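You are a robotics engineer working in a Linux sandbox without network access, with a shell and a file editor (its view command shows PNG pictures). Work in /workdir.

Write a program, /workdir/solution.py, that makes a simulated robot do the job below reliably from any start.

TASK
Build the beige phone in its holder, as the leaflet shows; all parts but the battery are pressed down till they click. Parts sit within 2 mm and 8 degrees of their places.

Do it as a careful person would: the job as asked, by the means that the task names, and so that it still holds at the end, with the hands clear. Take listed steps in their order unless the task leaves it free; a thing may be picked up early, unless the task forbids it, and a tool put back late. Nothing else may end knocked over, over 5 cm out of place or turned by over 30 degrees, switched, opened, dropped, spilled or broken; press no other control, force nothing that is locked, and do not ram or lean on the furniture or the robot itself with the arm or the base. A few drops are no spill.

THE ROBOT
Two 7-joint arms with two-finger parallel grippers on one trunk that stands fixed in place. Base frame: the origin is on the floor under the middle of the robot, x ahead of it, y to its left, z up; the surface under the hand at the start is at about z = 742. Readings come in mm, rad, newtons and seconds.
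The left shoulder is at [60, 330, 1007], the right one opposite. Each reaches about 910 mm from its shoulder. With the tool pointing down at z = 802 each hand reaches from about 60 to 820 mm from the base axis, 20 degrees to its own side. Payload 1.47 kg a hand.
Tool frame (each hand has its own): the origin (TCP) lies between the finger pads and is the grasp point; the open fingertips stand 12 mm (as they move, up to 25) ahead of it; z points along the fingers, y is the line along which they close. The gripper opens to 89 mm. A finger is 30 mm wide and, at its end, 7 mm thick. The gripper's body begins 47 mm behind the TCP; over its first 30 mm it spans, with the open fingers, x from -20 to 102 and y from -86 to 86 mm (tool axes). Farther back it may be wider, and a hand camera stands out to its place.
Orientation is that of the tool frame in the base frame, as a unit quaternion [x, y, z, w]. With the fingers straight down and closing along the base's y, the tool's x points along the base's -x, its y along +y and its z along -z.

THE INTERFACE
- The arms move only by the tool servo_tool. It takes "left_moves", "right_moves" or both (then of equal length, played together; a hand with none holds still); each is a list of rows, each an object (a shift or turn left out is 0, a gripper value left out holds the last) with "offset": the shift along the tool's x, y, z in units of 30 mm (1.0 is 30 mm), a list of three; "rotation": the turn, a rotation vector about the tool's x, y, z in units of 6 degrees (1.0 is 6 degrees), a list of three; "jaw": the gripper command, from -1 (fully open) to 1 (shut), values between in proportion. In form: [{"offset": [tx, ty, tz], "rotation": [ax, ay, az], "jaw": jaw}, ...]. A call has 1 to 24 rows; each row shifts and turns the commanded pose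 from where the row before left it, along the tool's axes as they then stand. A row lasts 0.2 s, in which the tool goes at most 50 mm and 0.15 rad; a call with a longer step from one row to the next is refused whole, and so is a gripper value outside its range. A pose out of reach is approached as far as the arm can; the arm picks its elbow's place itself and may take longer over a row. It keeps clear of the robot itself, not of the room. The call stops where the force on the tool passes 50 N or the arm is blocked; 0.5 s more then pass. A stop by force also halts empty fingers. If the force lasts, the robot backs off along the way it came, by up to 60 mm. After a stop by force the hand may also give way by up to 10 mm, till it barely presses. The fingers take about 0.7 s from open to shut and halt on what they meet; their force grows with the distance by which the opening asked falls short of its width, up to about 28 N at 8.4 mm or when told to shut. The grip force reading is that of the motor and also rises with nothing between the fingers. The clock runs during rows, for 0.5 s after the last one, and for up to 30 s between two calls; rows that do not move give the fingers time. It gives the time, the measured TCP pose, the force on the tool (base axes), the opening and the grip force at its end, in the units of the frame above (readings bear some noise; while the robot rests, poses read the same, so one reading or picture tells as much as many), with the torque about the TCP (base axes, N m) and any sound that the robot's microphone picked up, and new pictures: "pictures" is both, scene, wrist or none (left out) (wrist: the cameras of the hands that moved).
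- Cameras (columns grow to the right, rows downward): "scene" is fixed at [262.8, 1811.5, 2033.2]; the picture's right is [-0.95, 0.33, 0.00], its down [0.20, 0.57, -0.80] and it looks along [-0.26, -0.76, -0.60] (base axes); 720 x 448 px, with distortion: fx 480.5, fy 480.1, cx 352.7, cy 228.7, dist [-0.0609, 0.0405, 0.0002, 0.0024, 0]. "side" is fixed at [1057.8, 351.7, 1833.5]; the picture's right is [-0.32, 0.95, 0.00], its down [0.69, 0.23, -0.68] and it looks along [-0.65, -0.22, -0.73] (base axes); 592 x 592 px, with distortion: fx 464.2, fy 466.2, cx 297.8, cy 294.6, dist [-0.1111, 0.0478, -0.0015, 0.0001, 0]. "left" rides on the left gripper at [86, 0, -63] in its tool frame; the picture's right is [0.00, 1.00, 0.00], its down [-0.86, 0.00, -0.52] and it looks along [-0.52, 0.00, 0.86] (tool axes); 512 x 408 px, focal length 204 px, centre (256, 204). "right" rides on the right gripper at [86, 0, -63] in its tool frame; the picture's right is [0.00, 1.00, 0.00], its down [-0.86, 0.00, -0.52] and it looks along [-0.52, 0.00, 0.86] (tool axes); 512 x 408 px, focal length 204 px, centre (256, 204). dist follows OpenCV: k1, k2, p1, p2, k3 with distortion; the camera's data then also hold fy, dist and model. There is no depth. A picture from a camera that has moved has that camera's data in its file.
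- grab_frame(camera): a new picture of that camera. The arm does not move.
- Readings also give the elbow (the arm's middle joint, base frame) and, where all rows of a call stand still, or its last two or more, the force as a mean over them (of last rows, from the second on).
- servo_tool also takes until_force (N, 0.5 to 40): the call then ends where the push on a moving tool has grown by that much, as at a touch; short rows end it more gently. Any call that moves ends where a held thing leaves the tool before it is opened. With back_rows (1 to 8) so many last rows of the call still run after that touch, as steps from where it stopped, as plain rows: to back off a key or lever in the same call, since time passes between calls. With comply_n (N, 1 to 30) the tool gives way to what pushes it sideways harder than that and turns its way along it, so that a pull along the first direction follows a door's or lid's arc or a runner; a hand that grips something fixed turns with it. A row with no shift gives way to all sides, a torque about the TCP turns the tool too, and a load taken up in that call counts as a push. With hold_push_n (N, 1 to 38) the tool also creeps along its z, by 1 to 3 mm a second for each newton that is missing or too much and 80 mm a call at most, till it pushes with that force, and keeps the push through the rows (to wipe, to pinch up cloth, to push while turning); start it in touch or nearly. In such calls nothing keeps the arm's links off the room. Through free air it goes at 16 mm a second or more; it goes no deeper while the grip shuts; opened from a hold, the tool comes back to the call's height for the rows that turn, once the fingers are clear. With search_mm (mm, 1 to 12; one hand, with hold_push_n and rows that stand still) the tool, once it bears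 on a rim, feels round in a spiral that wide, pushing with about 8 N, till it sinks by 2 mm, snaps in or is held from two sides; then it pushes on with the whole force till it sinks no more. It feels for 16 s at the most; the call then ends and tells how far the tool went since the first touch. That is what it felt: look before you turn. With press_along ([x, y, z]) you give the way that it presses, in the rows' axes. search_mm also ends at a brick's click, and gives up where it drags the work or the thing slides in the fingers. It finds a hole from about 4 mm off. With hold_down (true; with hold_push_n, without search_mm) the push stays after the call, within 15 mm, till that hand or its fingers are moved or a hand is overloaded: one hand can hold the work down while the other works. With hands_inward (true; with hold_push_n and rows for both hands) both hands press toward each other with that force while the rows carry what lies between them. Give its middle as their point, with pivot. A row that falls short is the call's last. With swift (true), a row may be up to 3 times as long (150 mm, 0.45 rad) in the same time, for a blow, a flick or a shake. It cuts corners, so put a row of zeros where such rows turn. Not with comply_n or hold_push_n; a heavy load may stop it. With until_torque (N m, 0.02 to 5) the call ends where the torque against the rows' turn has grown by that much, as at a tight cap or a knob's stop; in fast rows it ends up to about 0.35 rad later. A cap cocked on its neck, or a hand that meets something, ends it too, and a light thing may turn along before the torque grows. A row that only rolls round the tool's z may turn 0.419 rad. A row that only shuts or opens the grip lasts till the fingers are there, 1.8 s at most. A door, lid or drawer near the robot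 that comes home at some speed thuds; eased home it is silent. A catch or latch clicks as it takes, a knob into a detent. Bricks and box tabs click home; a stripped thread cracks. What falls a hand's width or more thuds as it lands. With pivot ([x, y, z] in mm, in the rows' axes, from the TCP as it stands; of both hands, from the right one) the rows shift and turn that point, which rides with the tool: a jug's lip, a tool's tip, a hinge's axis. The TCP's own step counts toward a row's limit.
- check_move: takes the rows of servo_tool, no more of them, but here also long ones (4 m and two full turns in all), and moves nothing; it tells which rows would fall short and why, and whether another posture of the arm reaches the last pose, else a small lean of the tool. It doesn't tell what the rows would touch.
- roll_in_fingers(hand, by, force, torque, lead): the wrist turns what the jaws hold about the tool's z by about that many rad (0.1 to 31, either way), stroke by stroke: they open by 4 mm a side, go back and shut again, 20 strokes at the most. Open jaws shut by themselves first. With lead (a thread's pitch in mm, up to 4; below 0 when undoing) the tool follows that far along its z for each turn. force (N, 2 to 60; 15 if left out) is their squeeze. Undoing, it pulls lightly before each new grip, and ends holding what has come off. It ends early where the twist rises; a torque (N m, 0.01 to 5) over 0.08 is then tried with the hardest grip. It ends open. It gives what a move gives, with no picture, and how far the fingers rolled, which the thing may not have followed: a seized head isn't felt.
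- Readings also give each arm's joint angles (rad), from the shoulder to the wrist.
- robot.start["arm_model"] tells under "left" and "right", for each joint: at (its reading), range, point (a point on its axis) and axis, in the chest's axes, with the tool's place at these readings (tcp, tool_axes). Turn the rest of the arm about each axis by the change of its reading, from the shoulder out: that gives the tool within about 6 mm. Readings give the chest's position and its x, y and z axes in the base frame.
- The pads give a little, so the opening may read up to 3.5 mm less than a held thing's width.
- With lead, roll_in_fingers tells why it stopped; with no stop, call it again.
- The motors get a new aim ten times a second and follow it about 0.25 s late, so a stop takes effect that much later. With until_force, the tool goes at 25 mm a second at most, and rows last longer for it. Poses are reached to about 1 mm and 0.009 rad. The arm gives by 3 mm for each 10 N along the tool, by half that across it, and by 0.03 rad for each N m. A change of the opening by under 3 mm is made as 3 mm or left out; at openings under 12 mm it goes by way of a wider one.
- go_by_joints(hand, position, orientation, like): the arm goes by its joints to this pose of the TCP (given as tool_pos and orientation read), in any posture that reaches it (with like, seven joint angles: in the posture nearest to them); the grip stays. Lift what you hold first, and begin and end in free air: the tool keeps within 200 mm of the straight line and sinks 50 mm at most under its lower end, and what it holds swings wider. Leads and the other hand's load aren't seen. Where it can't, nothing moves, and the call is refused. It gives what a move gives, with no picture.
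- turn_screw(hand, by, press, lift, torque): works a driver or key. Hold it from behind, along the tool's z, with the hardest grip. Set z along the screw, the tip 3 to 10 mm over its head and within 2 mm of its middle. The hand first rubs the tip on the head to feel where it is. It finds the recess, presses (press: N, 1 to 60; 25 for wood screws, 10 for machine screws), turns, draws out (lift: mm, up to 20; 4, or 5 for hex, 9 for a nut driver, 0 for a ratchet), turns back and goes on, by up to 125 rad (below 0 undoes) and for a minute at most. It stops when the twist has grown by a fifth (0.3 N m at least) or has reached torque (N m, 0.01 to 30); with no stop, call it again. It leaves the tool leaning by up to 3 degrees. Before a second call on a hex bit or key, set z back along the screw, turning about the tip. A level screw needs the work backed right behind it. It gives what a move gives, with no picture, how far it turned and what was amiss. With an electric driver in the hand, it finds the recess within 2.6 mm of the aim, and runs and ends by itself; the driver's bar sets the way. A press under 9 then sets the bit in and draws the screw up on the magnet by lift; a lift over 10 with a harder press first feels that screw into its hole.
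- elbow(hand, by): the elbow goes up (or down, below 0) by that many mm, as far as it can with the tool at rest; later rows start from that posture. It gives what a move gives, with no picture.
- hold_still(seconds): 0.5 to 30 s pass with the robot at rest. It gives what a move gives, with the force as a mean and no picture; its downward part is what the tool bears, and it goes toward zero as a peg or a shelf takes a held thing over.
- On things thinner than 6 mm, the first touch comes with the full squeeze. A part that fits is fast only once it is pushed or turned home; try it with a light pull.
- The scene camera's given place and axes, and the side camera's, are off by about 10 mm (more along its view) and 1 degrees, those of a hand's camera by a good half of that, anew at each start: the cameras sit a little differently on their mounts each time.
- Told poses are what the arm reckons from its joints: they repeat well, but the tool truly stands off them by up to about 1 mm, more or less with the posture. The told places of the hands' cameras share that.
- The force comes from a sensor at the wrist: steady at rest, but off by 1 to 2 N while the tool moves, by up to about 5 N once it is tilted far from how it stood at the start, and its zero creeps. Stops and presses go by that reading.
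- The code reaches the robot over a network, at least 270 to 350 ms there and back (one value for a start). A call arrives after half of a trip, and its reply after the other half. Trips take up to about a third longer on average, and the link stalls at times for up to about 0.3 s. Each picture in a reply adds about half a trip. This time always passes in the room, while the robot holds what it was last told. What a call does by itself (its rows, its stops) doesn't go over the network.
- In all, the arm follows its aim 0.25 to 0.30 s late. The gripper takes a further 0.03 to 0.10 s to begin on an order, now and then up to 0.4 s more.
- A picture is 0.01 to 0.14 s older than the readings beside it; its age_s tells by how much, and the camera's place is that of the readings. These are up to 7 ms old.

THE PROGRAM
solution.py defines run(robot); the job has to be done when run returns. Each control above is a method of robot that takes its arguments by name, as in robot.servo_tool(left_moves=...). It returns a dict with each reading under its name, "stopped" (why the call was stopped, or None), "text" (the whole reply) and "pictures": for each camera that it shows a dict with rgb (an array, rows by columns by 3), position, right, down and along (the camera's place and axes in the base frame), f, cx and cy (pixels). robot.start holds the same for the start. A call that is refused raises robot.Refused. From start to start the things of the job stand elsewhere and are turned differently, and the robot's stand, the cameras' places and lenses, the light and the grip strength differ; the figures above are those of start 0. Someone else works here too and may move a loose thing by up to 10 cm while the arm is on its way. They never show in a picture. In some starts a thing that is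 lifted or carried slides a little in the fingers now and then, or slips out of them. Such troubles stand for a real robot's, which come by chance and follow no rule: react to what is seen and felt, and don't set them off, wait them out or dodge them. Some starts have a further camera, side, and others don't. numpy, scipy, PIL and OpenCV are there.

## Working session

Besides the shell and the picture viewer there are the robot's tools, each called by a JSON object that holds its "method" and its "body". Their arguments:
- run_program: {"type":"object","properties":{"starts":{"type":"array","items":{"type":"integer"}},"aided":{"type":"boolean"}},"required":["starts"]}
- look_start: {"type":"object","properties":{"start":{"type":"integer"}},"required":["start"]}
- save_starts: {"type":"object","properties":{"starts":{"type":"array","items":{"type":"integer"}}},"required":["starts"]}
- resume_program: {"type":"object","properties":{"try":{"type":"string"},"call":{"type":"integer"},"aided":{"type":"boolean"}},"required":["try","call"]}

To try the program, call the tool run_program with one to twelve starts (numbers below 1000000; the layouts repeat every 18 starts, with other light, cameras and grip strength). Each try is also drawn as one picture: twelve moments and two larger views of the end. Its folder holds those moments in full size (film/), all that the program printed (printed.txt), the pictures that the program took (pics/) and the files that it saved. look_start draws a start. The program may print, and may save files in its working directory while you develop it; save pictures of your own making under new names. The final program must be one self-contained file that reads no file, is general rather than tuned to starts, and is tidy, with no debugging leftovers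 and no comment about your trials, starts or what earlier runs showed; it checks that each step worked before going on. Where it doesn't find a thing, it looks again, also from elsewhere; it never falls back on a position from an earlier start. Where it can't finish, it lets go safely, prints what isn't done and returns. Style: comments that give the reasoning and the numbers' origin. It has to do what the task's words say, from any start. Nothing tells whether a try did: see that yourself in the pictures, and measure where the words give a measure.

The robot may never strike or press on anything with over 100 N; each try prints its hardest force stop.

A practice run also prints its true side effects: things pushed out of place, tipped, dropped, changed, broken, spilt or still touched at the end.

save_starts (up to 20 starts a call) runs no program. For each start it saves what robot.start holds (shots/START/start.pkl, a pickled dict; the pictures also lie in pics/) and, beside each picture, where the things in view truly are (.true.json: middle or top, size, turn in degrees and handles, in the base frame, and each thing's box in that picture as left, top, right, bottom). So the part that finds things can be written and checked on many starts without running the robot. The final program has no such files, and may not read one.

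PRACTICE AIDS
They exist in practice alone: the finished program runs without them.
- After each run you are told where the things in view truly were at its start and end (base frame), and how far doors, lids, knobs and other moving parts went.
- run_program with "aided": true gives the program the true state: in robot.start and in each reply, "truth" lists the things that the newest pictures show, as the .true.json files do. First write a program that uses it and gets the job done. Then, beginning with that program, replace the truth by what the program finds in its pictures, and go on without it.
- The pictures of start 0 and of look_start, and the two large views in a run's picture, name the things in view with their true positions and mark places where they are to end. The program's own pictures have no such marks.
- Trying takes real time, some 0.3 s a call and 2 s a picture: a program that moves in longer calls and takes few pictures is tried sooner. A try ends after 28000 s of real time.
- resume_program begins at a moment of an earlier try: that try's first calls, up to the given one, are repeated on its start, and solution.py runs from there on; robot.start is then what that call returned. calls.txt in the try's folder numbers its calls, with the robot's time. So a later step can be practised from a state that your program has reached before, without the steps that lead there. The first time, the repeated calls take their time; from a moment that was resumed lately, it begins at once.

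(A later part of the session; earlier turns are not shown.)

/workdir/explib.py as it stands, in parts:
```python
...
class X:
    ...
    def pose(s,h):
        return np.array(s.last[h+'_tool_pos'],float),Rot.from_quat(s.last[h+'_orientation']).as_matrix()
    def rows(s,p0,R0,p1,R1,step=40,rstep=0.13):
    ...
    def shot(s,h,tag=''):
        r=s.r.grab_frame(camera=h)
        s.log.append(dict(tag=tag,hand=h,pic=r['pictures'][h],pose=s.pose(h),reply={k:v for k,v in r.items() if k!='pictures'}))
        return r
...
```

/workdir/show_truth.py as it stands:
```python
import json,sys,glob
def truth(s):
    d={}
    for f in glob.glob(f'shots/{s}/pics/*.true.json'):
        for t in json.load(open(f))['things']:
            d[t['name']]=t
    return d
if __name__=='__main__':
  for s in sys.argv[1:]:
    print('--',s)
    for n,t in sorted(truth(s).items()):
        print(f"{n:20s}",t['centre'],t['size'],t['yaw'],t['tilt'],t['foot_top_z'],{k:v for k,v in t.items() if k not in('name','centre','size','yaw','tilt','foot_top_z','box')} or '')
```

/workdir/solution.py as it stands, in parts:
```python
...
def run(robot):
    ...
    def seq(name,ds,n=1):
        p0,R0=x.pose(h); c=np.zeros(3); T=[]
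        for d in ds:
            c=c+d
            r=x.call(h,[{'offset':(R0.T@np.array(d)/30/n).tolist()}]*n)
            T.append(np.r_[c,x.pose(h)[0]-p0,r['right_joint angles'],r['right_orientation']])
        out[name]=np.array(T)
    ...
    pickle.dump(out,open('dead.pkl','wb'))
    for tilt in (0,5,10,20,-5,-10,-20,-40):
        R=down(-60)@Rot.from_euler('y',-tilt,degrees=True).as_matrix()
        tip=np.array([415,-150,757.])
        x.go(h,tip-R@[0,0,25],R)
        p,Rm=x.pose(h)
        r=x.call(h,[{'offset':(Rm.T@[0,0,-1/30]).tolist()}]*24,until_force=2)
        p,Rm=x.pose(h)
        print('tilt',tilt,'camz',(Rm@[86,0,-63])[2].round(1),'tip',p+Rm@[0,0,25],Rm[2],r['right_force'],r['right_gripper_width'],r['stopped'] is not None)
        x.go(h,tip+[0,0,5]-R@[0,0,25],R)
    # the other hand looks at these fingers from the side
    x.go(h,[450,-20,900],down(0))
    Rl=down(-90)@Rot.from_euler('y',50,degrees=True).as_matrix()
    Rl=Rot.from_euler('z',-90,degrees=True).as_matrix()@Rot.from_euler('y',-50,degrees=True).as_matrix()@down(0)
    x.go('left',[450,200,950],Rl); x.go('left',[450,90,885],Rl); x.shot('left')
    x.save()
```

```bash
cd /workdir; python3 -c "
import pickle,numpy as np,cv2
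np.set_printoptions(precision=1,suppress=True,linewidth=200)
o=pickle.load(open('runs/007_start12/dead.pkl','rb'))
for k,T in o.items():
    print(k); print((T[:,3:6]-T[:,:3]).T); 
    if k in 'x': print(np.round((T[:,6:13]-T[0,6:13]).T*1000).astype(int))
L=pickle.load(open('runs/007_start12/log.pkl','rb'))
cv2.imwrite('v/a.png',cv2.resize(L[0]['pic']['rgb'][:,:,::-1],None,fx=1.5,fy=1.5))
"
```

```text
x
[[-0.2 -0.4  0.5  0.3  0.1 -0.1  0.6  0.5  0.3  0.1 -0.1  0.4  0.7  0.2  0.3  0.5  0.7  0.9  0.   0.2  0.4  0.6 -0.1 -0. ]
 [-0.1 -0.1  0.1  0.   0.   0.   0.1  0.   0.   0.   0.   0.3  0.2  0.2  0.2  0.2  0.2  0.2  0.1  0.1  0.1  0.1 -0.3 -0.2]
 [ 0.   0.   0.2  0.2  0.2  0.2  0.1  0.1  0.1  0.1  0.1  0.2  0.2  0.2  0.2  0.2  0.2  0.2  0.3  0.3  0.3  0.3  0.2  0.2]]
[[  0   0  -3  -3  -3  -3  -6  -6  -6  -6  -6 -10 -10  -8  -8  -8  -8  -8  -5  -5  -5  -5  -3  -3]
 [  0   0   4   4   4   4   7   7   7   7   7  11  11   7   7   7   7   7   2   2   2   2  -1  -1]
 [  0   0   2   2   2   2   6   6   6   6   6   7   7   6   6   6   6   6   4   4   4   4   2   2]
 [  0   0  -3  -3  -3  -3  -7  -7  -7  -7  -7 -10 -10  -7  -7  -7  -7  -7  -3  -3  -3  -3   0   0]
 [  0   0   4   4   4   4   9   9   9   9   9  13  13   9   9   9   9   9   4   4   4   4  -1  -1]
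 [  0   0   2   0   2   2   4   2   2   2   2   4   4   2   2   2   2   2   0   0   0   0  -1   0]
 [  0   0  -5  -5  -5  -5  -9  -9  -9  -9  -9 -12 -12  -9  -9  -9  -9  -9  -3  -3  -3  -3   0   0]]
y
[[ 0.   0.  -0.1 -0.1 -0.1  0.  -0.1 -0.2 -0.1 -0.1 -0.1 -0.2 -0.1 -0.1 -0.1 -0.1 -0.1  0.   0.   0.   0.   0.   0.3  0.3]
 [-0.3 -0.5  0.7  0.5  0.2 -0.  -0.2  0.8  0.4  0.2 -0.   0.9  1.   0.   0.3  0.5  0.7 -0.1  0.1  0.3  0.5  0.7 -0.3 -0. ]
 [ 0.   0.   0.   0.1  0.1  0.1  0.1 -0.2 -0.2 -0.2 -0.2  0.2  0.2 -0.2 -0.2 -0.2 -0.2 -0.1 -0.1 -0.1 -0.1 -0.1  0.   0. ]]
z
[[ 0.   0.   0.   0.  -0.1 -0.1 -0.1 -0.1 -0.1 -0.3 -0.3 -0.3 -0.3 -0.3 -0.3 -0.1 -0.1 -0.1 -0.1 -0.1 -0.1 -0.1 -0.1 -0.1]
 [ 0.   0.   0.   0.   0.1  0.1  0.1  0.1  0.1  0.1  0.1  0.1  0.1  0.1  0.1  0.2  0.2  0.2  0.2  0.2  0.2  0.2  0.2  0.2]
 [-0.2 -0.4 -0.6 -0.8  0.2 -0.1 -0.2 -0.4 -0.6  0.1 -0.2 -0.3 -0.1  0.1  0.3 -0.4 -0.1  0.1  0.3  0.5 -0.8 -0.5 -0.3 -0.1]]
updown
[[-0.2  0.  -0.3 -0.1  0.   0.2 -0.2  0.2 -0.2  0.1]
 [-0.2  0.2 -0.2 -0.1 -0.1 -0.1 -0.2 -0.1  0.2  0. ]
 [ 0.  -0.4  0.  -0.3 -0.4 -0.2 -0.4 -0.3 -0.6 -0.1]]
slow
[[-0.3  0.1 -0.1  0.3 -0.3  0.3  0.   0.2]
 [ 0.1 -0.1 -0.4  0.   0.1 -0.2 -0.3 -0.2]
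 [-0.6 -0.2 -0.4  0.  -0.8 -0.2 -0.9 -0.4]]
side
[[-0.6 -0.3 -0.6 -0.5 -0.4 -0.3 -0.4 -0.3 -0.5  0.1 -1.  -0.4]
 [ 0.3 -0.1 -0.2  0.5  0.4  0.3 -0.3  0.1  0.6  0.4  0.4  0.1]
 [ 0.   0.3  0.   0.1 -0.1  0.3  0.1  0.3  0.2  0.2  0.   0. ]]
```

View /workdir/v/a.png

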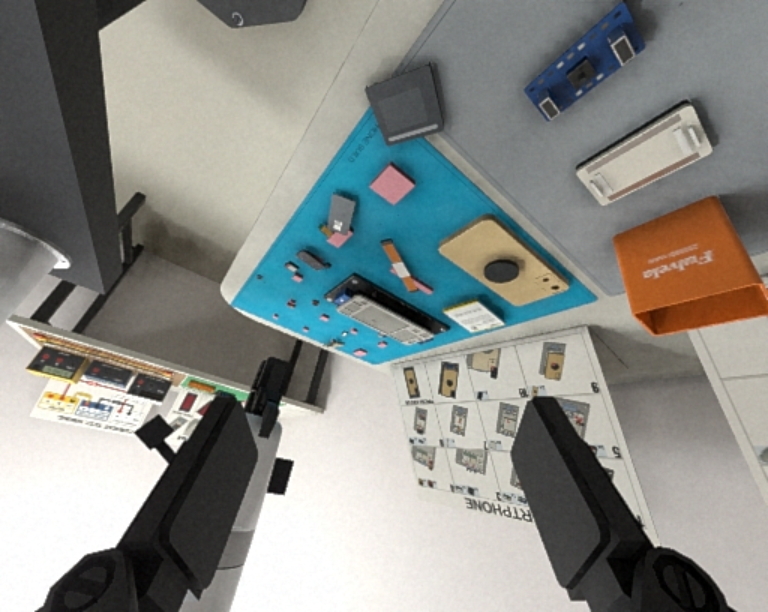

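```bash
cd /workdir; python3 -c "
import pickle,numpy as np
from scipy.spatial.transform import Rotation as Rot
np.set_printoptions(precision=2,suppress=True,linewidth=200)
Rc=np.array([[0,1,0],[-.8558,0,-.5173],[-.5173,0,.8558]]).T
for run in ('006','005','003'):
  L=pickle.load(open(f'runs/{run}_start12/log.pkl','rb'))
  A=[];B=[];E=[]
  for l in L:
    p=l['pic'];Rt=np.array([p['right'],p['down'],p['along']]).T@Rc.T
    A.append(p['position']-Rt@[86.1,0.1,-62.8]);B.append(l['pose'][0]);E.append(Rot.from_matrix(Rt@np.diag([1,-1,-1])).as_euler('xyz',degrees=True))
  A=np.array(A);B=np.array(B);E=np.array(E)
  for nm,Q in (('cam',A),('tcp',B)):
    ss=np.arange(0.6,1.5,0.001)
    for i in range(3):
      m=abs(np.exp(2j*np.pi*Q[:,i,None]/ss).mean(0));print(run,nm,i,ss[m.argmax()].round(3),m.max().round(2),'at1',m[400].round(2),end=' | ')
    print()
  if run=='006': print(np.c_[A,A-B,E])
"
```

```text
006 cam 0 1.322 0.44 at1 0.15 | 006 cam 1 0.745 0.31 at1 0.03 | 006 cam 2 0.678 0.33 at1 0.16 | 
006 tcp 0 1.349 0.46 at1 0.03 | 006 tcp 1 0.837 0.36 at1 0.14 | 006 tcp 2 0.943 0.4 at1 0.06 | 
[[ 616.27    0.59  800.36    0.57    0.09   -0.04   -0.06   -0.03  179.89]
 [ 576.18    0.24  789.47    0.88    0.24    0.47   -0.04   -0.02  179.86]
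 [ 654.59    0.56  790.69    1.09   -0.24   -0.21   -0.06   -0.01  179.86]
 [ 607.3   -21.83  799.96    0.7     0.07   -0.14   -0.13    0.17  134.96]
 [ 585.65  -40.49  799.68    1.05    0.31    0.08    0.34   -0.28   90.22]
 [ 631.27  -38.98  789.45    0.87    0.52    0.25   -0.06   -0.11   89.74]
 [ 540.61  -40.05  790.09    1.11   -0.05   -0.21   -0.11   -0.14   89.73]
 [ 565.25  -20.45  800.41    0.95    0.45   -0.29   -0.06    0.14   44.98]
 [ 556.43    0.12  799.98    1.33    0.12    0.08    0.19    0.06    0.26]
 [ 515.83   -0.24  790.09    1.33    0.26   -0.21    0.21    0.06   -0.23]
 [ 566.01   21.97  799.5     1.41    0.27   -0.2    -0.21   -0.07  -45.03]
 [ 585.85   39.87  799.69    0.85    0.27   -0.81   -0.03    0.06  -90.26]
 [ 541.03   40.38  789.81    1.33    0.28    0.01   -0.02    0.07  -90.23]
 [ 631.77   40.69  790.13    0.87    0.39    0.23    0.04    0.09  -90.08]
 [ 514.45    0.27  799.4     0.95    1.07    0.1     0.2   -25.21   -0.05]
 [ 585.88  -69.56  799.62    0.88   -1.06   -0.08    0.03  -25.2    89.9 ]
 [ 635.9   -20.93  800.15    1.     -0.23   -0.45   -0.1   -25.27  154.04]
 [ 585.59   -0.41  829.32    0.59    0.49   -0.38   -0.01   19.99 -179.96]
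 [ 521.31 -180.46  775.17    0.91    0.14   -0.03   -0.03   -0.08  179.88]
 [ 521.73 -179.57  754.3     0.93    0.13   -0.1    -0.02   -0.07  179.87]
 [ 520.32 -180.07  774.69    0.82    0.23   -0.01   -0.02   -0.07  179.87]
 [ 520.62 -180.88  761.49    1.02   -0.08   -0.21   -0.04   -0.07  179.92]
 [ 521.33 -179.02  775.      0.93    0.08    0.1    -0.04   -0.07  179.89]
 [ 520.92 -179.2   765.59    0.82    0.      0.09   -0.05   -0.07  179.9 ]
 [ 520.84 -180.39  774.5     0.94    0.21    0.2    -0.05   -0.06  179.9 ]
 [ 521.1  -180.02  766.77    1.     -0.02    0.17   -0.06   -0.09  179.88]
 [ 520.71 -180.61  774.98    0.81   -0.11    0.08   -0.05   -0.08  179.89]
 [ 520.91 -180.41  774.17    0.71   -0.11    0.07   -0.06   -0.08  179.89]
 [ 521.02 -179.89  775.19    1.02    0.11    0.09   -0.06   -0.07  179.89]
 [ 521.01 -179.8   774.17    0.81    0.2    -0.03   -0.06   -0.08  179.89]
 [ 521.04 -180.19  775.2     0.94   -0.09    0.     -0.07   -0.06  179.89]
 [ 520.92 -179.85  772.49    0.82   -0.15   -0.21   -0.16   -0.07  179.92]]
005 cam 0 0.847 0.43 at1 0.22 | 005 cam 1 0.669 0.35 at1 0.14 | 005 cam 2 1.435 0.4 at1 0.09 | 
005 tcp 0 1.065 0.37 at1 0.25 | 005 tcp 1 0.651 0.4 at1 0.28 | 005 tcp 2 0.696 0.43 at1 0.17 | 
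003 cam 0 1.404 0.67 at1 0.06 | 003 cam 1 1.173 0.54 at1 0.18 | 003 cam 2 1.475 0.54 at1 0.23 | 
003 tcp 0 0.752 0.75 at1 0.44 | 003 tcp 1 0.907 0.82 at1 0.34 | 003 tcp 2 0.71 0.74 at1 0.25 | 
```

```bash
mkdir -p /workdir/src; cd /workdir; cat > src/a_geom.py <<'E'
import itertools

import cv2
import numpy as np
from scipy.optimize import least_squares
from scipy.spatial.transform import Rotation

# ---------------------------------------------------------------------------------------------
# Geometry. Lengths are mm and angles degrees. A pose is a 4 x 4 matrix into the base frame.
# ---------------------------------------------------------------------------------------------
UP = np.array([0.0, 0.0, 1.0])


def turn(axes, *angles):
    """The rotation by these angles about these (moving) axes."""
    return Rotation.from_euler(axes.upper(), angles if len(axes) > 1 else angles[0], degrees=True).as_matrix()


def pose(rotation=None, position=(0, 0, 0)):
    matrix = np.eye(4)
    matrix[:3, :3] = np.eye(3) if rotation is None else rotation
    matrix[:3, 3] = position
    return matrix


def carry(matrix, points):
    """Points of a pose's own frame in the frame that the pose is given in."""
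    return np.asarray(points, float) @ matrix[:3, :3].T + matrix[:3, 3]


def inverse(matrix):
    return pose(matrix[:3, :3].T, -matrix[:3, :3].T @ matrix[:3, 3])


def shifted(matrix, by):
    return pose(matrix[:3, :3], matrix[:3, 3] + by)


def wrap(angle, period=360.0):
    return (angle + period / 2) % period - period / 2


def bearing(vector):
    return np.degrees(np.arctan2(vector[1], vector[0]))


def towards(angle):
    return np.array([np.cos(np.radians(angle)), np.sin(np.radians(angle)), 0.0])


def angle_between(a, b):
    """The angle of the rotation from one pose to another."""
    return np.degrees(Rotation.from_matrix(a[:3, :3].T @ b[:3, :3]).magnitude())


def tilt_of(matrix):
    return np.degrees(np.arccos(np.clip(matrix[2, 2], -1, 1)))


def tool_turn(heading, lean=0.0, roll=0.0):
    """Fingers down, the camera's side of the hand toward `heading`. A positive lean raises that side."""
    return turn('zyx', heading, -lean, 180 + roll)


def tool_angles(matrix):
    heading, pitch, roll = Rotation.from_matrix(matrix[:3, :3]).as_euler('ZYX', degrees=True)
    return np.array([heading, -pitch, wrap(roll - 180)])


# The hand, from the robot's description.
CAMERA_MOUNT = pose(np.array([[0, 1, 0], [-0.8558, 0, -0.5173], [-0.5173, 0, 0.8558]]).T, (86, 0, -63))
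FULL_OPENING = 88.8
FINGER_HALF_WIDTH = 15.0
FINGER_THICKNESS = 7.0


def tip_depth(opening):
    """How far the fingertips stand ahead of the TCP. They swing on a 55 mm link: 12 mm open, 25 at most."""
    return np.sqrt(55.0 ** 2 - (35.5 - (FULL_OPENING - opening) / 2) ** 2) - 29.8


class Shot:
    """A picture of a hand's camera and the pose that the tool had."""

    def __init__(self, arm, picture, opening):
        self.arm, self.opening = arm, opening
        self.rgb = np.asarray(picture['rgb'])[..., :3]
        self.focal = picture['f']
        self.centre = np.array([picture['cx'], picture['cy']]) - 0.5
        axes = Rotation.from_matrix(np.array([picture['right'], picture['down'], picture['along']]).T)
        # The camera's told place has more digits than the tool's readings, so the tool's pose comes from it.
        self.tool = pose(axes.as_matrix(), picture['position']) @ inverse(CAMERA_MOUNT)

    @property
    def camera(self):
        return self.tool @ self.arm.mount

    def pixels(self, points, camera=None):
        camera = self.camera if camera is None else camera
        local = (points - camera[:3, 3]) @ camera[:3, :3]
        return self.centre + self.focal * local[..., :2] / np.maximum(local[..., 2:], 1.0)

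    def on_level(self, pixels, level, camera=None):
        """Where the rays of these pixels meet a level plane."""
        camera = self.camera if camera is None else camera
        local = (np.asarray(pixels, float) - self.centre) / self.focal
        rays = np.concatenate([local, np.ones_like(local[..., :1])], -1) @ camera[:3, :3].T
        return camera[:3, 3] + rays * (level - camera[2, 3]) / np.minimum(rays[..., 2:], -1e-3)

    def clear_view(self, margin):
        """A map that is 1 where the hand hides nothing; `margin` is added to the fingers all round."""
        clear = np.ones(self.rgb.shape[:2], np.uint8)
        tip, inner = tip_depth(self.opening), self.opening / 2 - margin
        half = FINGER_HALF_WIDTH + margin
        # From the tip to the palm: (distance behind the tip, how far the finger and its links stand out).
        outline = [(-margin, FINGER_THICKNESS), (20, FINGER_THICKNESS + 2), (22, 16), (40, 20), (45, 40), (75, 45)]
        for side, ends in itertools.product((-1, 1), zip(outline, outline[1:])):
            corners = [(x, side * y, tip - back) for back, out in ends
                       for x in (-half, half) for y in (inner, inner + out + 2 * margin)]
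            hull = cv2.convexHull(self.pixels(np.array(corners), self.arm.mount).astype(np.float32))
            cv2.fillConvexPoly(clear, np.round(hull * 16).astype(np.int32), 0, shift=4)
        palm = self.pixels(np.array([0.0, 0.0, -15.0]), self.arm.mount)
        clear[int(palm[1]):] = 0
        clear[[0, -1]] = clear[:, [0, -1]] = 0
        return clear


def sample(image, pixels):
    """The image's values at these pixels, interpolated; 0 outside."""
    flat = pixels.reshape(-1, pixels.shape[-2], 2).astype(np.float32)
    values = cv2.remap(image, flat, None, cv2.INTER_LINEAR, borderMode=cv2.BORDER_CONSTANT)
    return values.reshape(pixels.shape[:-1] + image.shape[2:])


def level_grid(centre, half, step, level):
    """A square grid of points on a level plane; rows run along y and columns along x."""
    ticks = np.arange(-half, half + step / 2, step)
    x, y = np.meshgrid(centre[0] + ticks, centre[1] + ticks)
    return np.stack([x, y, np.full_like(x, level)], -1)


E
cat > t1.py <<'E'
exec(open('src/a_geom.py').read())
import pickle
np.set_printoptions(precision=2,suppress=True,linewidth=150)
class A: mount=CAMERA_MOUNT@np.eye(4)
L=[l for l in pickle.load(open('runs/006_start12/log.pkl','rb')) if l['tag']=='frame']
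S=[Shot(A,l['pic'],88.8) for l in L]
def mount(d): return pose(CAMERA_MOUNT[:3,:3]@Rotation.from_rotvec(d[3:6]/100).as_matrix(),CAMERA_MOUNT[:3,3]+d[:3])
pk=np.array([[-24,65.5,14.6,14.6],[-24,45,11.6,11.6],[-5.2,70,8.6,8.6],[15,70,16.6,8.6],[9.5,46.2,44.6,31.6],[0,-11.5,58.6,77.6],[-28,-60.7,9.6,9.6],[-17,-66,7.6,14.6],[1.4,-64,24.6,18.6],[23.5,-63,14.6,17.6],[0,0,70,154]])
def edges(pk):
    P=[];N=[];K=[]
    for k,(x,y,w,h) in enumerate(pk):
        for j,(n,half,ln) in enumerate((((1,0),w/2,h),((-1,0),w/2,h),((0,1),h/2,w),((0,-1),h/2,w))):
            n=np.array(n);t=np.array([-n[1],n[0]]);m=1.5 if k<10 else 10
            for s in np.linspace(-ln/2+m,ln/2-m,int(ln/2.5)+1):
                P.append([*(np.array([x,y])+n*half+t*s),0]);N.append([*(n if k<10 else -n),0]);K.append(k*4+j)
    return np.array(P),np.array(N,float),np.array(K)
x=np.r_[9.57,2.19,-6.05,0,-.41,.76,586.2,10.4,767,-90]
for it,reach in enumerate((2.5,1.5,1,1,0.8)):
    P,N,K=edges(pk);A.mount=mount(x);F=pose(turn('z',x[9]),x[6:9]);M=[]
    for s in S:
        g=cv2.cvtColor(s.rgb,cv2.COLOR_RGB2GRAY).astype('f4');off=np.arange(-reach-.4,reach+.41,.1)
        W=carry(F,P[:,None]+N[:,None]*off[:,None]);uv=s.pixels(W)
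        pr=cv2.remap(g,uv.astype('f4'),None,cv2.INTER_CUBIC);ok=sample(s.clear_view(1),uv).min(1)>0
        gr=pr[:,8:]-pr[:,:-8];b=gr.argmax(1);ok&=(gr.max(1)>8)&(b>0)&(b<gr.shape[1]-1)
        M.append((ok,uv[np.arange(len(P)),b+4]))
    def res(v):
        F=inverse(pose(turn('z',v[9]),v[6:9]));P,N,_=edges(pk+v[10:].reshape(-1,4))
        return np.concatenate([((carry(F,s.on_level(uv[ok],v[8],s.tool@mount(v)))-P[ok])*N[ok]).sum(1) if 0 else ((carry(F,s.on_level(uv[ok],v[8],s.tool@mount(v)))-Pq(v)[ok])*N0[ok]).sum(1) for s,(ok,uv) in zip(S,M)]+[v[10:][-4:-2]*100+pk[-1,:2]*100,v[10:]*.3])
    N0=N;P0=P
    def Pq(v):
        d=v[10:].reshape(-1,4)[K//4];sg=np.where(K<40,1,-1)[:,None]
        return P0+np.c_[d[:,:2]+N0[:,:2]*sg*d[:,2:]/2,np.zeros(len(K))]
    def res(v):
        F=inverse(pose(turn('z',v[9]),v[6:9]));Q=Pq(v)
        return np.concatenate([((carry(F,s.on_level(uv[ok],v[8],s.tool@mount(v)))-Q[ok])*N0[ok]).sum(1) for s,(ok,uv) in zip(S,M)]+[v[10:][-4:-2]*100+pk[-1,:2]*100,v[10:]*.3])
    r=least_squares(res,np.r_[x,np.zeros(44)],loss='soft_l1',f_scale=.2);x=r.x[:10]
    if it>0: pk=pk+r.x[10:].reshape(-1,4)
    print(x,len(r.fun),np.median(abs(r.fun)))
print(pk)
A.mount=mount(x);F=pose(turn('z',x[9]),x[6:9])
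pickle.dump((x,pk),open('v/cal12.pkl','wb'))
def ortho(s,z,k=4):
    X,Y=np.meshgrid(np.arange(-55,55,1/k),np.arange(105,-105,-1/k))
    return cv2.remap(s.rgb,s.pixels(carry(F,np.stack([X,Y,X*0+z],-1))).astype('f4'),None,cv2.INTER_CUBIC)[...,::-1]
cv2.imwrite('v/a.png',np.hstack([ortho(S[14],-19),ortho(S[4],-19),ortho(S[14],0),ortho(S[11],0)]))
E
python3 t1.py
```

```text
[  9.46   2.05  -6.02   0.07  -0.36   0.72 585.86   9.65 766.79 -90.07] 8981 0.1532235493586711
[  9.46   2.05  -6.06   0.07  -0.36   0.72 585.9    9.62 766.84 -90.07] 8980 0.15074685465788384
[  9.49   2.04  -5.97   0.05  -0.36   0.71 585.98   9.5  766.83 -90.06] 8490 0.12236881173874181
[  9.47   2.03  -6.     0.07  -0.36   0.72 586.01   9.43 766.86 -90.05] 8472 0.10558541908912744
[  9.45   2.04  -5.99   0.09  -0.36   0.71 586.04   9.42 766.84 -90.05] 8412 0.10456242684314887
[[-24.25  64.63  14.58  14.57]
 [-24.25  44.09  11.57  11.56]
 [ -5.72  69.11   8.52   8.56]
 [ 14.29  69.11  16.54   8.57]
 [  8.82  45.56  44.63  31.59]
 [ -0.73 -11.49  58.67  76.65]
 [-27.79 -60.05   9.52   9.54]
 [-17.26 -65.6    7.61  14.52]
 [  1.25 -63.56  24.58  18.58]
 [ 22.97 -62.07  14.63  17.53]
 [  0.     0.    70.33 152.91]]
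```

View /workdir/v/a.png

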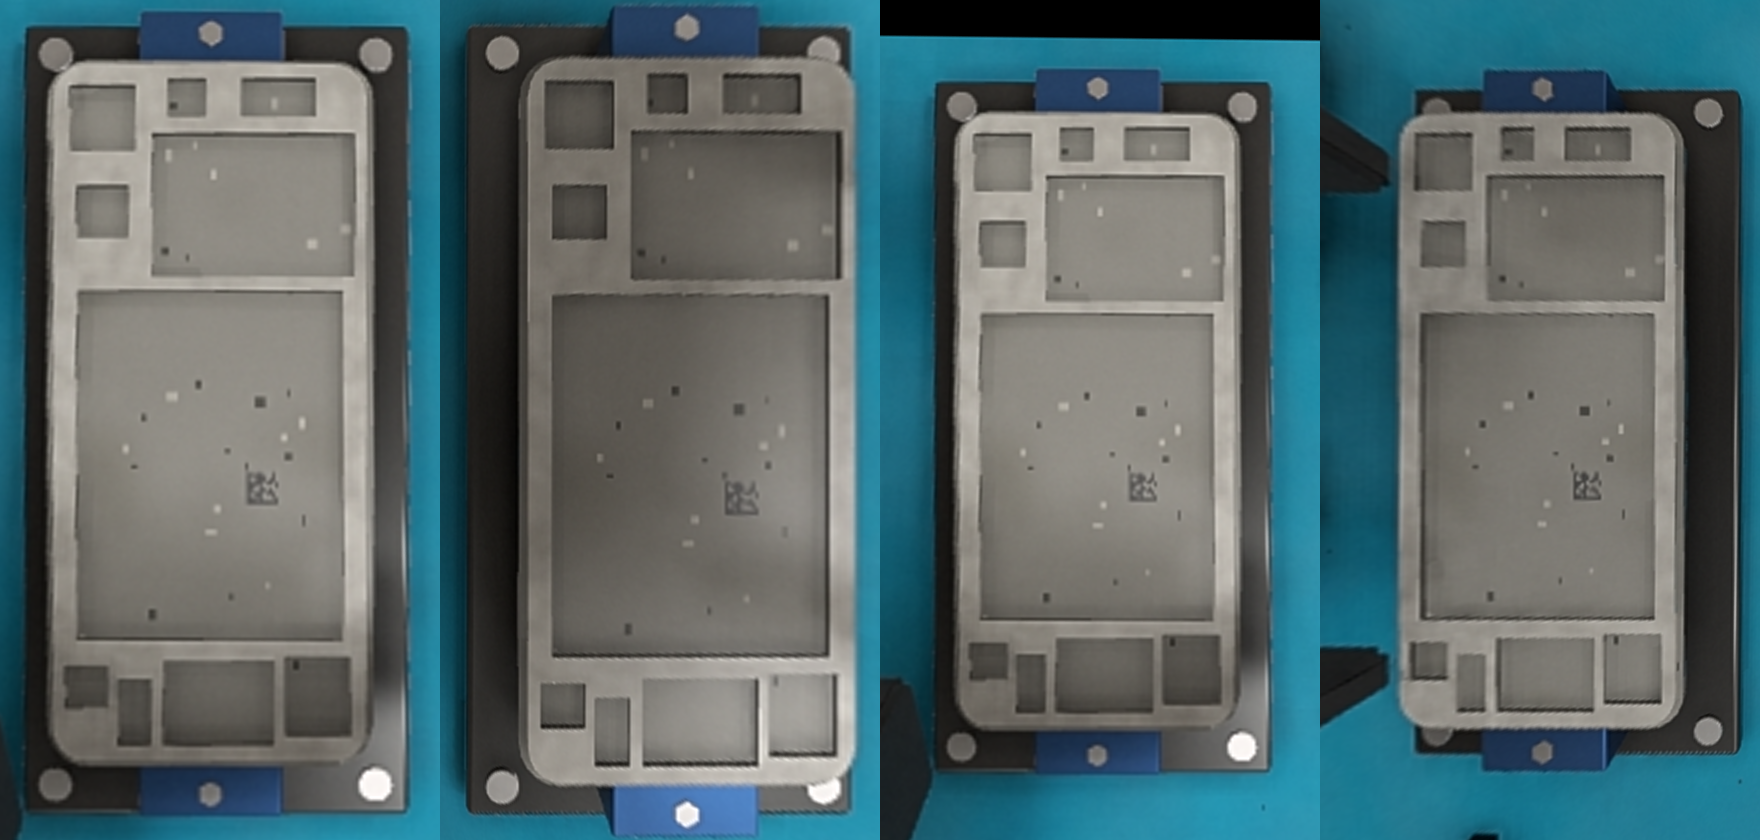

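```bash
cd /workdir; cat > src/b_arm.py <<'E'
# ---------------------------------------------------------------------------------------------
# One arm
# ---------------------------------------------------------------------------------------------
WRIST_BEHIND_TCP = 247.0  # from the arm model: the sixth joint lies this far behind the TCP
WRIST_OFFSET = 76.0       # and this far off the tool's axis
STRETCH = 636.0           # shoulder to sixth joint is 649 mm when straight; the rest keeps the elbow bent
WRIST_TURN = 175.0        # the seventh joint's range, either way
ROWS_PER_CALL = 24
ROW_SHIFT, ROW_TURN = 30.0, 6.0  # the rows' units
TRAVEL_STEP = 40.0        # a row may go 50 mm and 8.6 degrees
TURN_STEP = 7.5


class Trouble(Exception):
    """A step did not go as it should."""


class Arm:
    """Moves one hand and keeps its latest readings."""

    def __init__(self, robot, side):
        self.robot, self.side = robot, side
        model = robot.start['arm_model'][side]
        chest = pose(np.array(robot.start['chest axes']).T, robot.start['chest position'])
        self.shoulder = carry(chest, model['point'][0])
        self.wrist_sense = -np.sign(np.dot(model['axis'][6], np.array(model['tool_axes'])[2]))
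        self.mount = CAMERA_MOUNT.copy()  # the camera's pose in the tool; calibration corrects it
        self.phone = None                 # the phone frame's pose as this arm's joints and camera reckon it
        self.reading_error = np.zeros(3)
        self.heard = ''
        self.note(robot.start)
        self.shot = self.shot_from(robot.start)

    def note(self, reply):
        side = self.side
        self.reply = reply
        self.tool = pose(Rotation.from_quat(reply[side + '_orientation']).as_matrix(),
                         reply[side + '_tool_pos'] + self.reading_error)
        self.opening = reply[side + '_gripper_width']
        self.force = np.array(reply[side + '_force'], float)
        self.joints = reply[side + '_joint angles']
        return reply

    def shot_from(self, reply):
        self.shot = Shot(self, reply['pictures'][self.side], self.opening)
        self.reading_error = self.shot.tool[:3, 3] - reply[self.side + '_tool_pos']
        self.tool = self.shot.tool
        return self.shot

    def servo(self, rows, **options):
        return self.note(self.robot.servo_tool(**{self.side + '_moves': rows}, **options))

    def look(self):
        """A picture at rest; pictures lag the readings, so the arm stands still first."""
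        return self.shot_from(self.servo([{}], pictures='wrist'))

    def spare_reach(self, tool):
        """By how much the arm could stretch further at this pose."""
        axis = tool[:3, 2]
        flange = tool[:3, 3] - WRIST_BEHIND_TCP * axis - self.shoulder
        along = flange @ axis
        return STRETCH - np.hypot(np.linalg.norm(flange - along * axis) - WRIST_OFFSET, along)

    def outward(self, point):
        return bearing(np.asarray(point) - self.shoulder)

    def twist(self, tool):
        """Roughly the seventh joint's angle: 0 with the camera's side away from the shoulder."""
        return wrap(tool_angles(tool)[0] - self.outward(tool[:3, 3]))

    def rows_through(self, waypoints):
        """Rows along straight lines through (pose, mm per row) pairs, turning the way that the wrist can."""
        rows, here = [], self.tool
        wrist = self.wrist_sense * np.degrees(self.joints[6])
        for goal, step in waypoints:
            start, change = tool_angles(here), wrap(tool_angles(goal) - tool_angles(here))
            twisted = wrist + wrap(self.twist(goal) - self.twist(here))
            if abs(change[0]) > 20 and abs(twisted) > 180:
                change[0] -= 360 * np.sign(twisted)
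                twisted -= 360 * np.sign(twisted)
            wrist = twisted
            way = goal[:3, 3] - here[:3, 3]
            count = max(1, int(np.ceil(max(np.linalg.norm(way) / step, np.abs(change).sum() / TURN_STEP))))
            for i in range(1, count + 1):
                there = pose(tool_turn(*(start + change * i / count)), here[:3, 3] + way / count)
                move = inverse(here) @ there
                rows.append({'offset': (move[:3, 3] / ROW_SHIFT).tolist(),
                             'rotation': (Rotation.from_matrix(move[:3, :3]).as_rotvec(degrees=True)
                                          / ROW_TURN).tolist()})
                here = there
        return rows

    def follow(self, waypoints, opening=None, **options):
        """Goes through the waypoints. Returns why it stopped early, or None."""
        rows = self.rows_through(waypoints)
        if opening is not None:
            rows[0]['jaw'] = float(np.clip(1 - 2 * opening / FULL_OPENING, -1, 1))
        for first in range(0, len(rows), ROWS_PER_CALL):
            stopped = self.servo(rows[first:first + ROWS_PER_CALL], **options)['stopped']
            if stopped:
                return stopped
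        return None

    def is_at(self, goal, within):
        return np.linalg.norm(self.tool[:3, 3] - goal[:3, 3]) < within and angle_between(self.tool, goal) < within

    def travel(self, goal, level, opening=None, step=TRAVEL_STEP):
        """Goes up till the whole hand is above `level`, across, and down to the goal."""
        def lifted(tool):
            return shifted(tool, UP * max(0.0, level - hand_outline(tool, self.opening)[:, 2].min()))

        for _ in range(3):
            way = [(lifted(self.tool), step), (lifted(goal), step), (goal, step)]
            self.follow(way, opening)
            if self.is_at(goal, 3.0):
                return
            print('MISS', self.side, self.reply['stopped'], self.tool[:3, 3] - goal[:3, 3], angle_between(self.tool, goal), self.joints, self.reply['text'][-300:])
            self.change_posture(shifted(lifted(goal), 60 * UP), shifted(lifted(self.tool), 60 * UP))
        raise Trouble(f'the {self.side} arm does not reach {np.round(goal[:3, 3])}')

    def change_posture(self, goal, start):
        """For a goal that the joints cannot reach along a straight line. The hand may sink 50 mm on the way."""
        self.follow([(start, TRAVEL_STEP)])
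        try:
            self.note(self.robot.go_by_joints(hand=self.side, position=(goal[:3, 3] - self.reading_error).tolist(),
                                              orientation=Rotation.from_matrix(goal[:3, :3]).as_quat().tolist()))
        except self.robot.Refused as refusal:
            raise Trouble(f'the {self.side} arm has no posture for {np.round(goal[:3, 3])}') from refusal


def hand_outline(tool, opening):
    """The hand's outermost corners: fingertips, palm, camera and wrist."""
    tip, finger = tip_depth(opening), opening / 2 + FINGER_THICKNESS
    corners = [(x, y, tip) for x in (-FINGER_HALF_WIDTH, FINGER_HALF_WIDTH) for y in (-finger, finger)]
    corners += [(x, y, -47) for x in (-20, 20) for y in (-86, 86)]
    corners += [(x, y, z) for x, z in ((102, -47), (115, -77)) for y in (-30, 30)]
    corners += [(x, y, z) for x in (-45, 45) for y in (-60, 60) for z in (-77, -150)]
    return carry(tool, corners)


E
cat > src/c_frame.py <<'E'
# ---------------------------------------------------------------------------------------------
# The phone's frame in its holder. Its own axes: x to the right and y to the cameras' end as the
# leaflet draws it, origin in the middle of the rim's top. Sizes are measured on the kit.
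# ---------------------------------------------------------------------------------------------
TABLE = 742.0           # the task's figure; calibration refines it
RIM_ABOVE_MAT = 25.0
POCKET_PLAY = 0.6       # a pocket is this much wider than its part
POCKETS = {             # the middle of each pocket and the size of its part
    'new main board': (9.0, 46.0, 44, 31), 'port board': (1.5, -63.0, 24, 18),
    'earpiece': (14.5, 69.5, 16, 8), 'front camera': (-5.5, 69.5, 8, 8),
    'main camera': (-24.0, 65.0, 14, 14), 'wide camera': (-24.0, 44.5, 11, 11),
    'headphone socket': (-17.0, -65.0, 7, 14), 'vibration motor': (-27.5, -59.5, 9, 9),
    'speaker box': (23.2, -61.5, 14, 17), 'new battery': (-0.5, -11.0, 58, 76)}


def pocket_edges(names):
    """Points on the pockets' upper edges, and at each the direction to the brighter rim."""
    points, normals = [], []
    for name in names:
        middle, half = np.array(POCKETS[name][:2]), (np.array(POCKETS[name][2:]) + POCKET_PLAY) / 2
        for normal in np.array([(1, 0), (-1, 0), (0, 1), (0, -1)]):
            along = normal[::-1]
            length = abs(along @ half) - 1.5
            for offset in np.linspace(-length, length, int(length) + 1):
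                points.append([*(middle + normal * half + along * offset), 0])
                normals.append([*normal, 0])
    return np.array(points), np.array(normals, float)


def find_edges(shot, frame, points, normals, reach):
    """Looks across each edge, `reach` mm either way, for the steepest rise in brightness.

    Returns which edges were in view, which were found, and their pixels."""
    step, span = 0.1, 8
    offsets = np.arange(-reach - step * span / 2, reach + step * span / 2 + 0.01, step)
    pixels = shot.pixels(carry(frame, points[:, None] + normals[:, None] * offsets[:, None]))
    grey = cv2.cvtColor(shot.rgb, cv2.COLOR_RGB2GRAY).astype(np.float32)
    profile = np.log(np.maximum(cv2.remap(grey, pixels.astype(np.float32), None, cv2.INTER_CUBIC), 0) + 10)
    rise = profile[:, span:] - profile[:, :-span]
    best = rise.argmax(1)
    in_view = sample(shot.clear_view(3.0), pixels).min(1) > 0
    found = in_view & (rise.max(1) > 0.05) & (best > 0) & (best < rise.shape[1] - 1)
    return in_view, found, pixels[np.arange(len(points)), best + span // 2]


def edge_misses(shot, camera, frame, points, normals, pixels):
    """How far, on the frame's plane, the found edges lie off the drawn ones."""
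    return ((carry(inverse(frame), shot.on_level(pixels, frame[2, 3], camera)) - points) * normals).sum(1)


def fit_frame(arm, shots, frame, reaches):
    """Fits the camera's mount and the frame's pose to the pockets' edges in these shots.

    Sets both on the arm and returns the share of the edges that agree to 0.4 mm."""
    points, normals = pocket_edges(POCKETS)

    def unpack(values):
        mount = CAMERA_MOUNT @ pose(turn('xyz', *values[3:6]), values[:3])
        return mount, pose(turn('z', values[9]), values[6:9])

    def misses(values):
        mount, frame = unpack(values)
        return np.concatenate([edge_misses(shot, shot.tool @ mount, frame, points[found], normals[found], pixels[found])
                               for shot, (_, found, pixels) in zip(shots, edges)])

    def residuals(values):
        # Weak pulls toward the told mount and table height settle what these shots leave open.
        return np.r_[misses(values), values[:3] / 10, values[3:6], (values[8] - TABLE - RIM_ABOVE_MAT) / 2]

    error = inverse(CAMERA_MOUNT) @ arm.mount
    values = np.r_[error[:3, 3], Rotation.from_matrix(error[:3, :3]).as_euler('XYZ', degrees=True),
                   frame[:3, 3], bearing(frame[:3, 0])]
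    for reach in reaches:
        edges = [find_edges(shot, frame, points, normals, reach) for shot in shots]
        values = least_squares(residuals, values, loss='soft_l1', f_scale=reach / 5).x
        arm.mount, frame = unpack(values)
    arm.phone = frame
    return (np.abs(misses(values)) < 0.4).sum() / max(sum(in_view.sum() for in_view, _, _ in edges), 100)


def is_mat_blue(rgb):
    red, green, blue = np.moveaxis(rgb.astype(np.float32), -1, 0)
    return (red < 0.62 * green) & (green > 0.68 * blue) & (blue > 0.9 * green) & (blue > 45)


def find_mat(shots):
    """The middle of the largest blue patch at table height in front of the robot, or None."""
    grid = level_grid((600, 0), 600, 5.0, TABLE)
    blue = np.zeros(grid.shape[:2], np.uint8)
    for shot in shots:
        blue |= sample(is_mat_blue(shot.rgb).astype(np.uint8), shot.pixels(grid))
    count, labels, stats, _ = cv2.connectedComponentsWithStats(blue)
    if count < 2 or stats[1:, cv2.CC_STAT_AREA].max() < 800:  # an eighth of the mat
        return None
    patch = grid[labels == 1 + stats[1:, cv2.CC_STAT_AREA].argmax()]
    return np.array([*cv2.minAreaRect(patch[:, :2].astype(np.float32))[0], TABLE])


def match_frame(shot, near, half, turns, scales=(0.94, 1.0, 1.06)):
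    """Slides a drawing of the frame over the shot, seen from above. Returns the best (score, pose, scale)."""
    step = 1.0
    grid = level_grid(near, half + 110, step, TABLE + RIM_ABOVE_MAT)
    pixels = shot.pixels(grid)
    # The least of the three colours: high on the grey frame, low on the black holder and the blue mat.
    view = sample(shot.rgb.min(2).astype(np.float32) * shot.clear_view(0.0), pixels)
    drawing = np.zeros((441, 441), np.float32)
    for (x, y, width, length), shade in [((0, 0, 71, 154), 1.0)] + [(pocket, 0.6) for pocket in POCKETS.values()]:
        drawing[round(220 + 2 * y - length):round(221 + 2 * y + length),
                round(220 + 2 * x - width):round(221 + 2 * x + width)] = shade
    drawing = cv2.GaussianBlur(drawing, (0, 0), 1.5)

    def detail(image):
        return image - 0.8 * cv2.GaussianBlur(image, (0, 0), 6)

    view, best = detail(view), (-1.0, None, 1.0)
    for angle, scale in itertools.product(turns, scales):
        warp = cv2.getRotationMatrix2D((220, 220), -angle, scale / 2)
        warp[:, 2] -= 110
        scores = cv2.matchTemplate(view, detail(cv2.warpAffine(drawing, warp, (221, 221))), cv2.TM_CCOEFF_NORMED)
        row, column = np.unravel_index(scores.argmax(), scores.shape)
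        if scores[row, column] > best[0]:
            best = (scores[row, column], pose(turn('z', angle), grid[row + 110, column + 110]), scale)
    return best


E
cat > t1.py <<'E'
for f in ('a_geom','b_arm','c_frame'): exec(open(f'src/{f}.py').read())
import pickle,time
from show_truth import truth
np.set_printoptions(precision=2,suppress=True,linewidth=150)
class Rb: pass
for s in range(18):
    r=Rb();r.start=pickle.load(open(f'shots/{s}/start.pkl','rb'))
    arms=[Arm(r,h) for h in ('left','right')]
    m=find_mat([a.shot for a in arms]); t=time.time()
    o=[match_frame(a.shot,m,120,range(-180,180,4),(1,)) for a in arms]
    print(s,m,[(round(float(b[0]),2),b[1][:2,3].round(),round(bearing(b[1][:3,0]))) for b in o],[a.wrist_sense for a in arms],round(time.time()-t,1))
E
python3 t1.py
```

```text
0 [516.25   6.25 742.  ] [(0.57, array([529., -16.]), -136), (0.62, array([536., -15.]), -136)] [np.float64(1.0), np.float64(-1.0)] 0.5
1 [653.75 141.25 742.  ] [(0.65, array([672., 121.]), -136), (0.42, array([657., 124.]), -136)] [np.float64(1.0), np.float64(-1.0)] 0.4
2 [613.08 -38.46 742.  ] [(0.46, array([633., -56.]), -136), (0.61, array([627., -61.]), -136)] [np.float64(1.0), np.float64(-1.0)] 0.5
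3 [622.5 115.  742. ] [(0.56, array([633.,  85.]), -136), (0.51, array([643.,  97.]), -136)] [np.float64(1.0), np.float64(-1.0)] 0.5
4 [512.5  10.  742. ] [(0.62, array([522., -11.]), -136), (0.65, array([534., -10.]), -136)] [np.float64(1.0), np.float64(-1.0)] 0.5
5 [646.25  78.75 742.  ] [(0.47, array([661.,  61.]), -136), (0.59, array([668.,  61.]), -136)] [np.float64(1.0), np.float64(-1.0)] 0.5
6 [548.17  39.54 742.  ] [(0.64, array([560.,  21.]), -136), (0.65, array([568.,  17.]), -136)] [np.float64(1.0), np.float64(-1.0)] 0.5
7 [625.  102.5 742. ] [(0.58, array([638.,  81.]), -136), (0.48, array([644.,  91.]), -132)] [np.float64(1.0), np.float64(-1.0)] 0.5
8 [683.98 -32.85 742.  ] [(1.0, array([ 773., -122.]), -180), (0.48, array([701., -61.]), -136)] [np.float64(1.0), np.float64(-1.0)] 0.5
9 [577.5  75.  742. ] [(0.63, array([593.,  56.]), -136), (0.61, array([602.,  53.]), -136)] [np.float64(1.0), np.float64(-1.0)] 0.5
10 [562.5  12.5 742. ] [(0.51, array([585.,   8.]), -92), (0.44, array([587.,  12.]), -88)] [np.float64(1.0), np.float64(-1.0)] 0.5
11 [578.75   1.25 742.  ] [(0.54, array([602.,  -7.]), -136), (0.58, array([597., -20.]), -136)] [np.float64(1.0), np.float64(-1.0)] 0.5
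12 [570.   5. 742.] [(0.42, array([596.,   4.]), -92), (0.49, array([590.,   6.]), -88)] [np.float64(1.0), np.float64(-1.0)] 0.5
13 [507.5   5.  742. ] [(0.59, array([523., -15.]), -136), (0.37, array([531.,  -7.]), -136)] [np.float64(1.0), np.float64(-1.0)] 0.5
14 [537.5 -32.5 742. ] [(0.55, array([558., -45.]), -136), (0.62, array([557., -58.]), -136)] [np.float64(1.0), np.float64(-1.0)] 0.5
15 [637.5  72.5 742. ] [(0.46, array([660.,  54.]), -136), (0.6, array([651.,  46.]), -136)] [np.float64(1.0), np.float64(-1.0)] 0.5
16 [577.5 -72.5 742. ] [(0.53, array([596., -90.]), -136), (0.57, array([596., -87.]), -136)] [np.float64(1.0), np.float64(-1.0)] 0.5
17 [572.5  70.  742. ] [(0.61, array([599.,  45.]), -136), (0.6, array([588.,  54.]), -136)] [np.float64(1.0), np.float64(-1.0)] 0.6
```

```bash
cd /workdir; python3 - <<'E'
s=open('src/c_frame.py').read()
a=s.index('def fit_frame'); b=s.index('def is_mat_blue')
s=s[:a]+'''def fit_frame(arm, shots, matches):
    """Fits the camera's mount and the frame's pose to the pockets' edges in these shots.

    Starts from each shot's match, sets both on the arm, and returns the share of edges that agree to 0.5 mm."""
    points, normals = pocket_edges(POCKETS)

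    def unpack(values):
        return CAMERA_MOUNT @ pose(turn('xyz', *values[3:6]), values[:3]), pose(turn('z', values[9]), values[6:9])

    def misses(values):
        mount, frame = unpack(values)
        return np.concatenate([edge_misses(shot, shot.tool @ mount, frame, points[found], normals[found], pixels[found])
                               for shot, (_, found, pixels) in zip(shots, edges)])

    def residuals(values):
        # Weak pulls toward the told mount and table height settle what these shots leave open.
        return np.r_[misses(values), values[:3] / 10, values[3:6], (values[8] - TABLE - RIM_ABOVE_MAT) / 2]

    every = np.ones(len(points), bool)
    edges = [(every, every, shot.pixels(carry(frame, scale * points))) for shot, (_, frame, scale) in zip(shots, matches)]
    values = np.r_[np.zeros(6), matches[0][1][:3, 3], bearing(matches[0][1][:3, 0])]
    for reach in (2.5, 1.5, 1.0, 1.0):
        values = least_squares(residuals, values, loss='soft_l1', f_scale=reach / 5).x
        arm.mount, arm.phone = unpack(values)
        edges = [find_edges(shot, arm.phone, points, normals, reach) for shot in shots]
    print('cal', arm.side, np.round(values, 2), np.median(np.abs(misses(values))))
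    return (np.abs(misses(values)) < 0.5).sum() / max(sum(in_view.sum() for in_view, _, _ in edges), 100)


'''+s[b:]
s=s.replace("""    view, best = detail(view), (-1.0, None, 1.0)
""","""    grain = np.indices(view.shape).sum(0) % 2  # keeps the correlation defined where nothing is in view
    view, best = detail(view + grain.astype(np.float32)), (-1.0, None, 1.0)
""")
open('src/c_frame.py','w').write(s)
E
cat > exp_survey.py <<'E'
import pickle, time
def view_pose(arm, point, height, heading):
    """A pose with the camera `height` above the point, leaning out as far as the reach asks."""
    out = towards(arm.outward(point))
    for back, lean in [(0, lean) for lean in range(0, 31, 3)] + [(back, 30) for back in range(10, 400, 10)]:
        rotation = Rotation.from_rotvec(np.cross(out, UP) * lean, degrees=True).as_matrix() @ tool_turn(heading)
        tool = pose(rotation, point + height * UP - back * out - rotation @ CAMERA_MOUNT[:3, 3])
        tool = shifted(tool, UP * max(0, TABLE + 50 - hand_outline(tool, FULL_OPENING)[:, 2].min()))
        if arm.spare_reach(tool) > 0:
            break
    return tool
def park(arm):
    side = np.sign(arm.shoulder[1])
    arm.travel(pose(tool_turn(10 * side), arm.shoulder + (270, 70 * side, 30)), TABLE + 150, FULL_OPENING)
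def run(robot):
    np.set_printoptions(precision=2,suppress=True,linewidth=200)
    arms=[Arm(robot,h) for h in ('left','right')]; log=[]
    def keep(a,tag):
        s=a.look(); log.append(dict(tag=tag,side=a.side,pic=a.reply['pictures'][a.side],opening=a.opening,truth=a.reply.get('truth'),joints=a.joints)); return s
    m=find_mat([a.shot for a in arms])
    frame=max([match_frame(a.shot,m,120,range(-180,180,4),(1,)) for a in arms],key=lambda b:b[0])[1]
    park(arms[1]); cal={}
    for a in arms:
        shots=[];ms=[];yaw=bearing(frame[:3,0]);c=frame[:3,3]
        for tw in np.array([-120,-40,40,120])*np.sign(a.shoulder[1]):
            hd=a.outward(c)+tw
            a.travel(view_pose(a,c+45*towards(hd),115,hd),TABLE+60)
            shots.append(keep(a,'cal')); ms.append(match_frame(shots[-1],c,30,yaw+np.arange(-6,7,1.5),(.88,.92,.96,1,1.04,1.08,1.12)))
        q=fit_frame(a,shots,ms); print('q',round(q,2),np.array([b[0] for b in ms]))
        frame=a.phone; cal[a.side]=(a.mount,a.phone)
        hd=bearing(frame[:3,1])
        xs=(-190,-20) if a.side=='left' else (20,170)
        for i,x in enumerate(xs[::-1] if a.side=='left' else xs):
            for y in (-150,-55,40,130)[::1 if i==0 else -1]:
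                if x==20: continue
                a.travel(view_pose(a,carry(frame,(x,y,-25)),140,hd),TABLE+60); keep(a,'survey')
        p=carry(frame,(0,-25,12)); t=pose(tool_turn(hd),p+25*UP)
        if a.spare_reach(t)>0:
            a.travel(t,TABLE+60,10); a.servo([{}]*2); keep(a,'closed')
            a.follow([(shifted(t,-20*UP),1)],until_force=2)
            print('floor',carry(inverse(frame),carry(a.tool,(0,0,tip_depth(a.opening)))),a.force,a.reading_error)
        park(a)
    print('t',a.reply['time_s'])
    pickle.dump((log,cal),open('log.pkl','wb'))
E
cat src/a_geom.py src/b_arm.py src/c_frame.py exp_survey.py > solution.py
```

```text
(no output)
```

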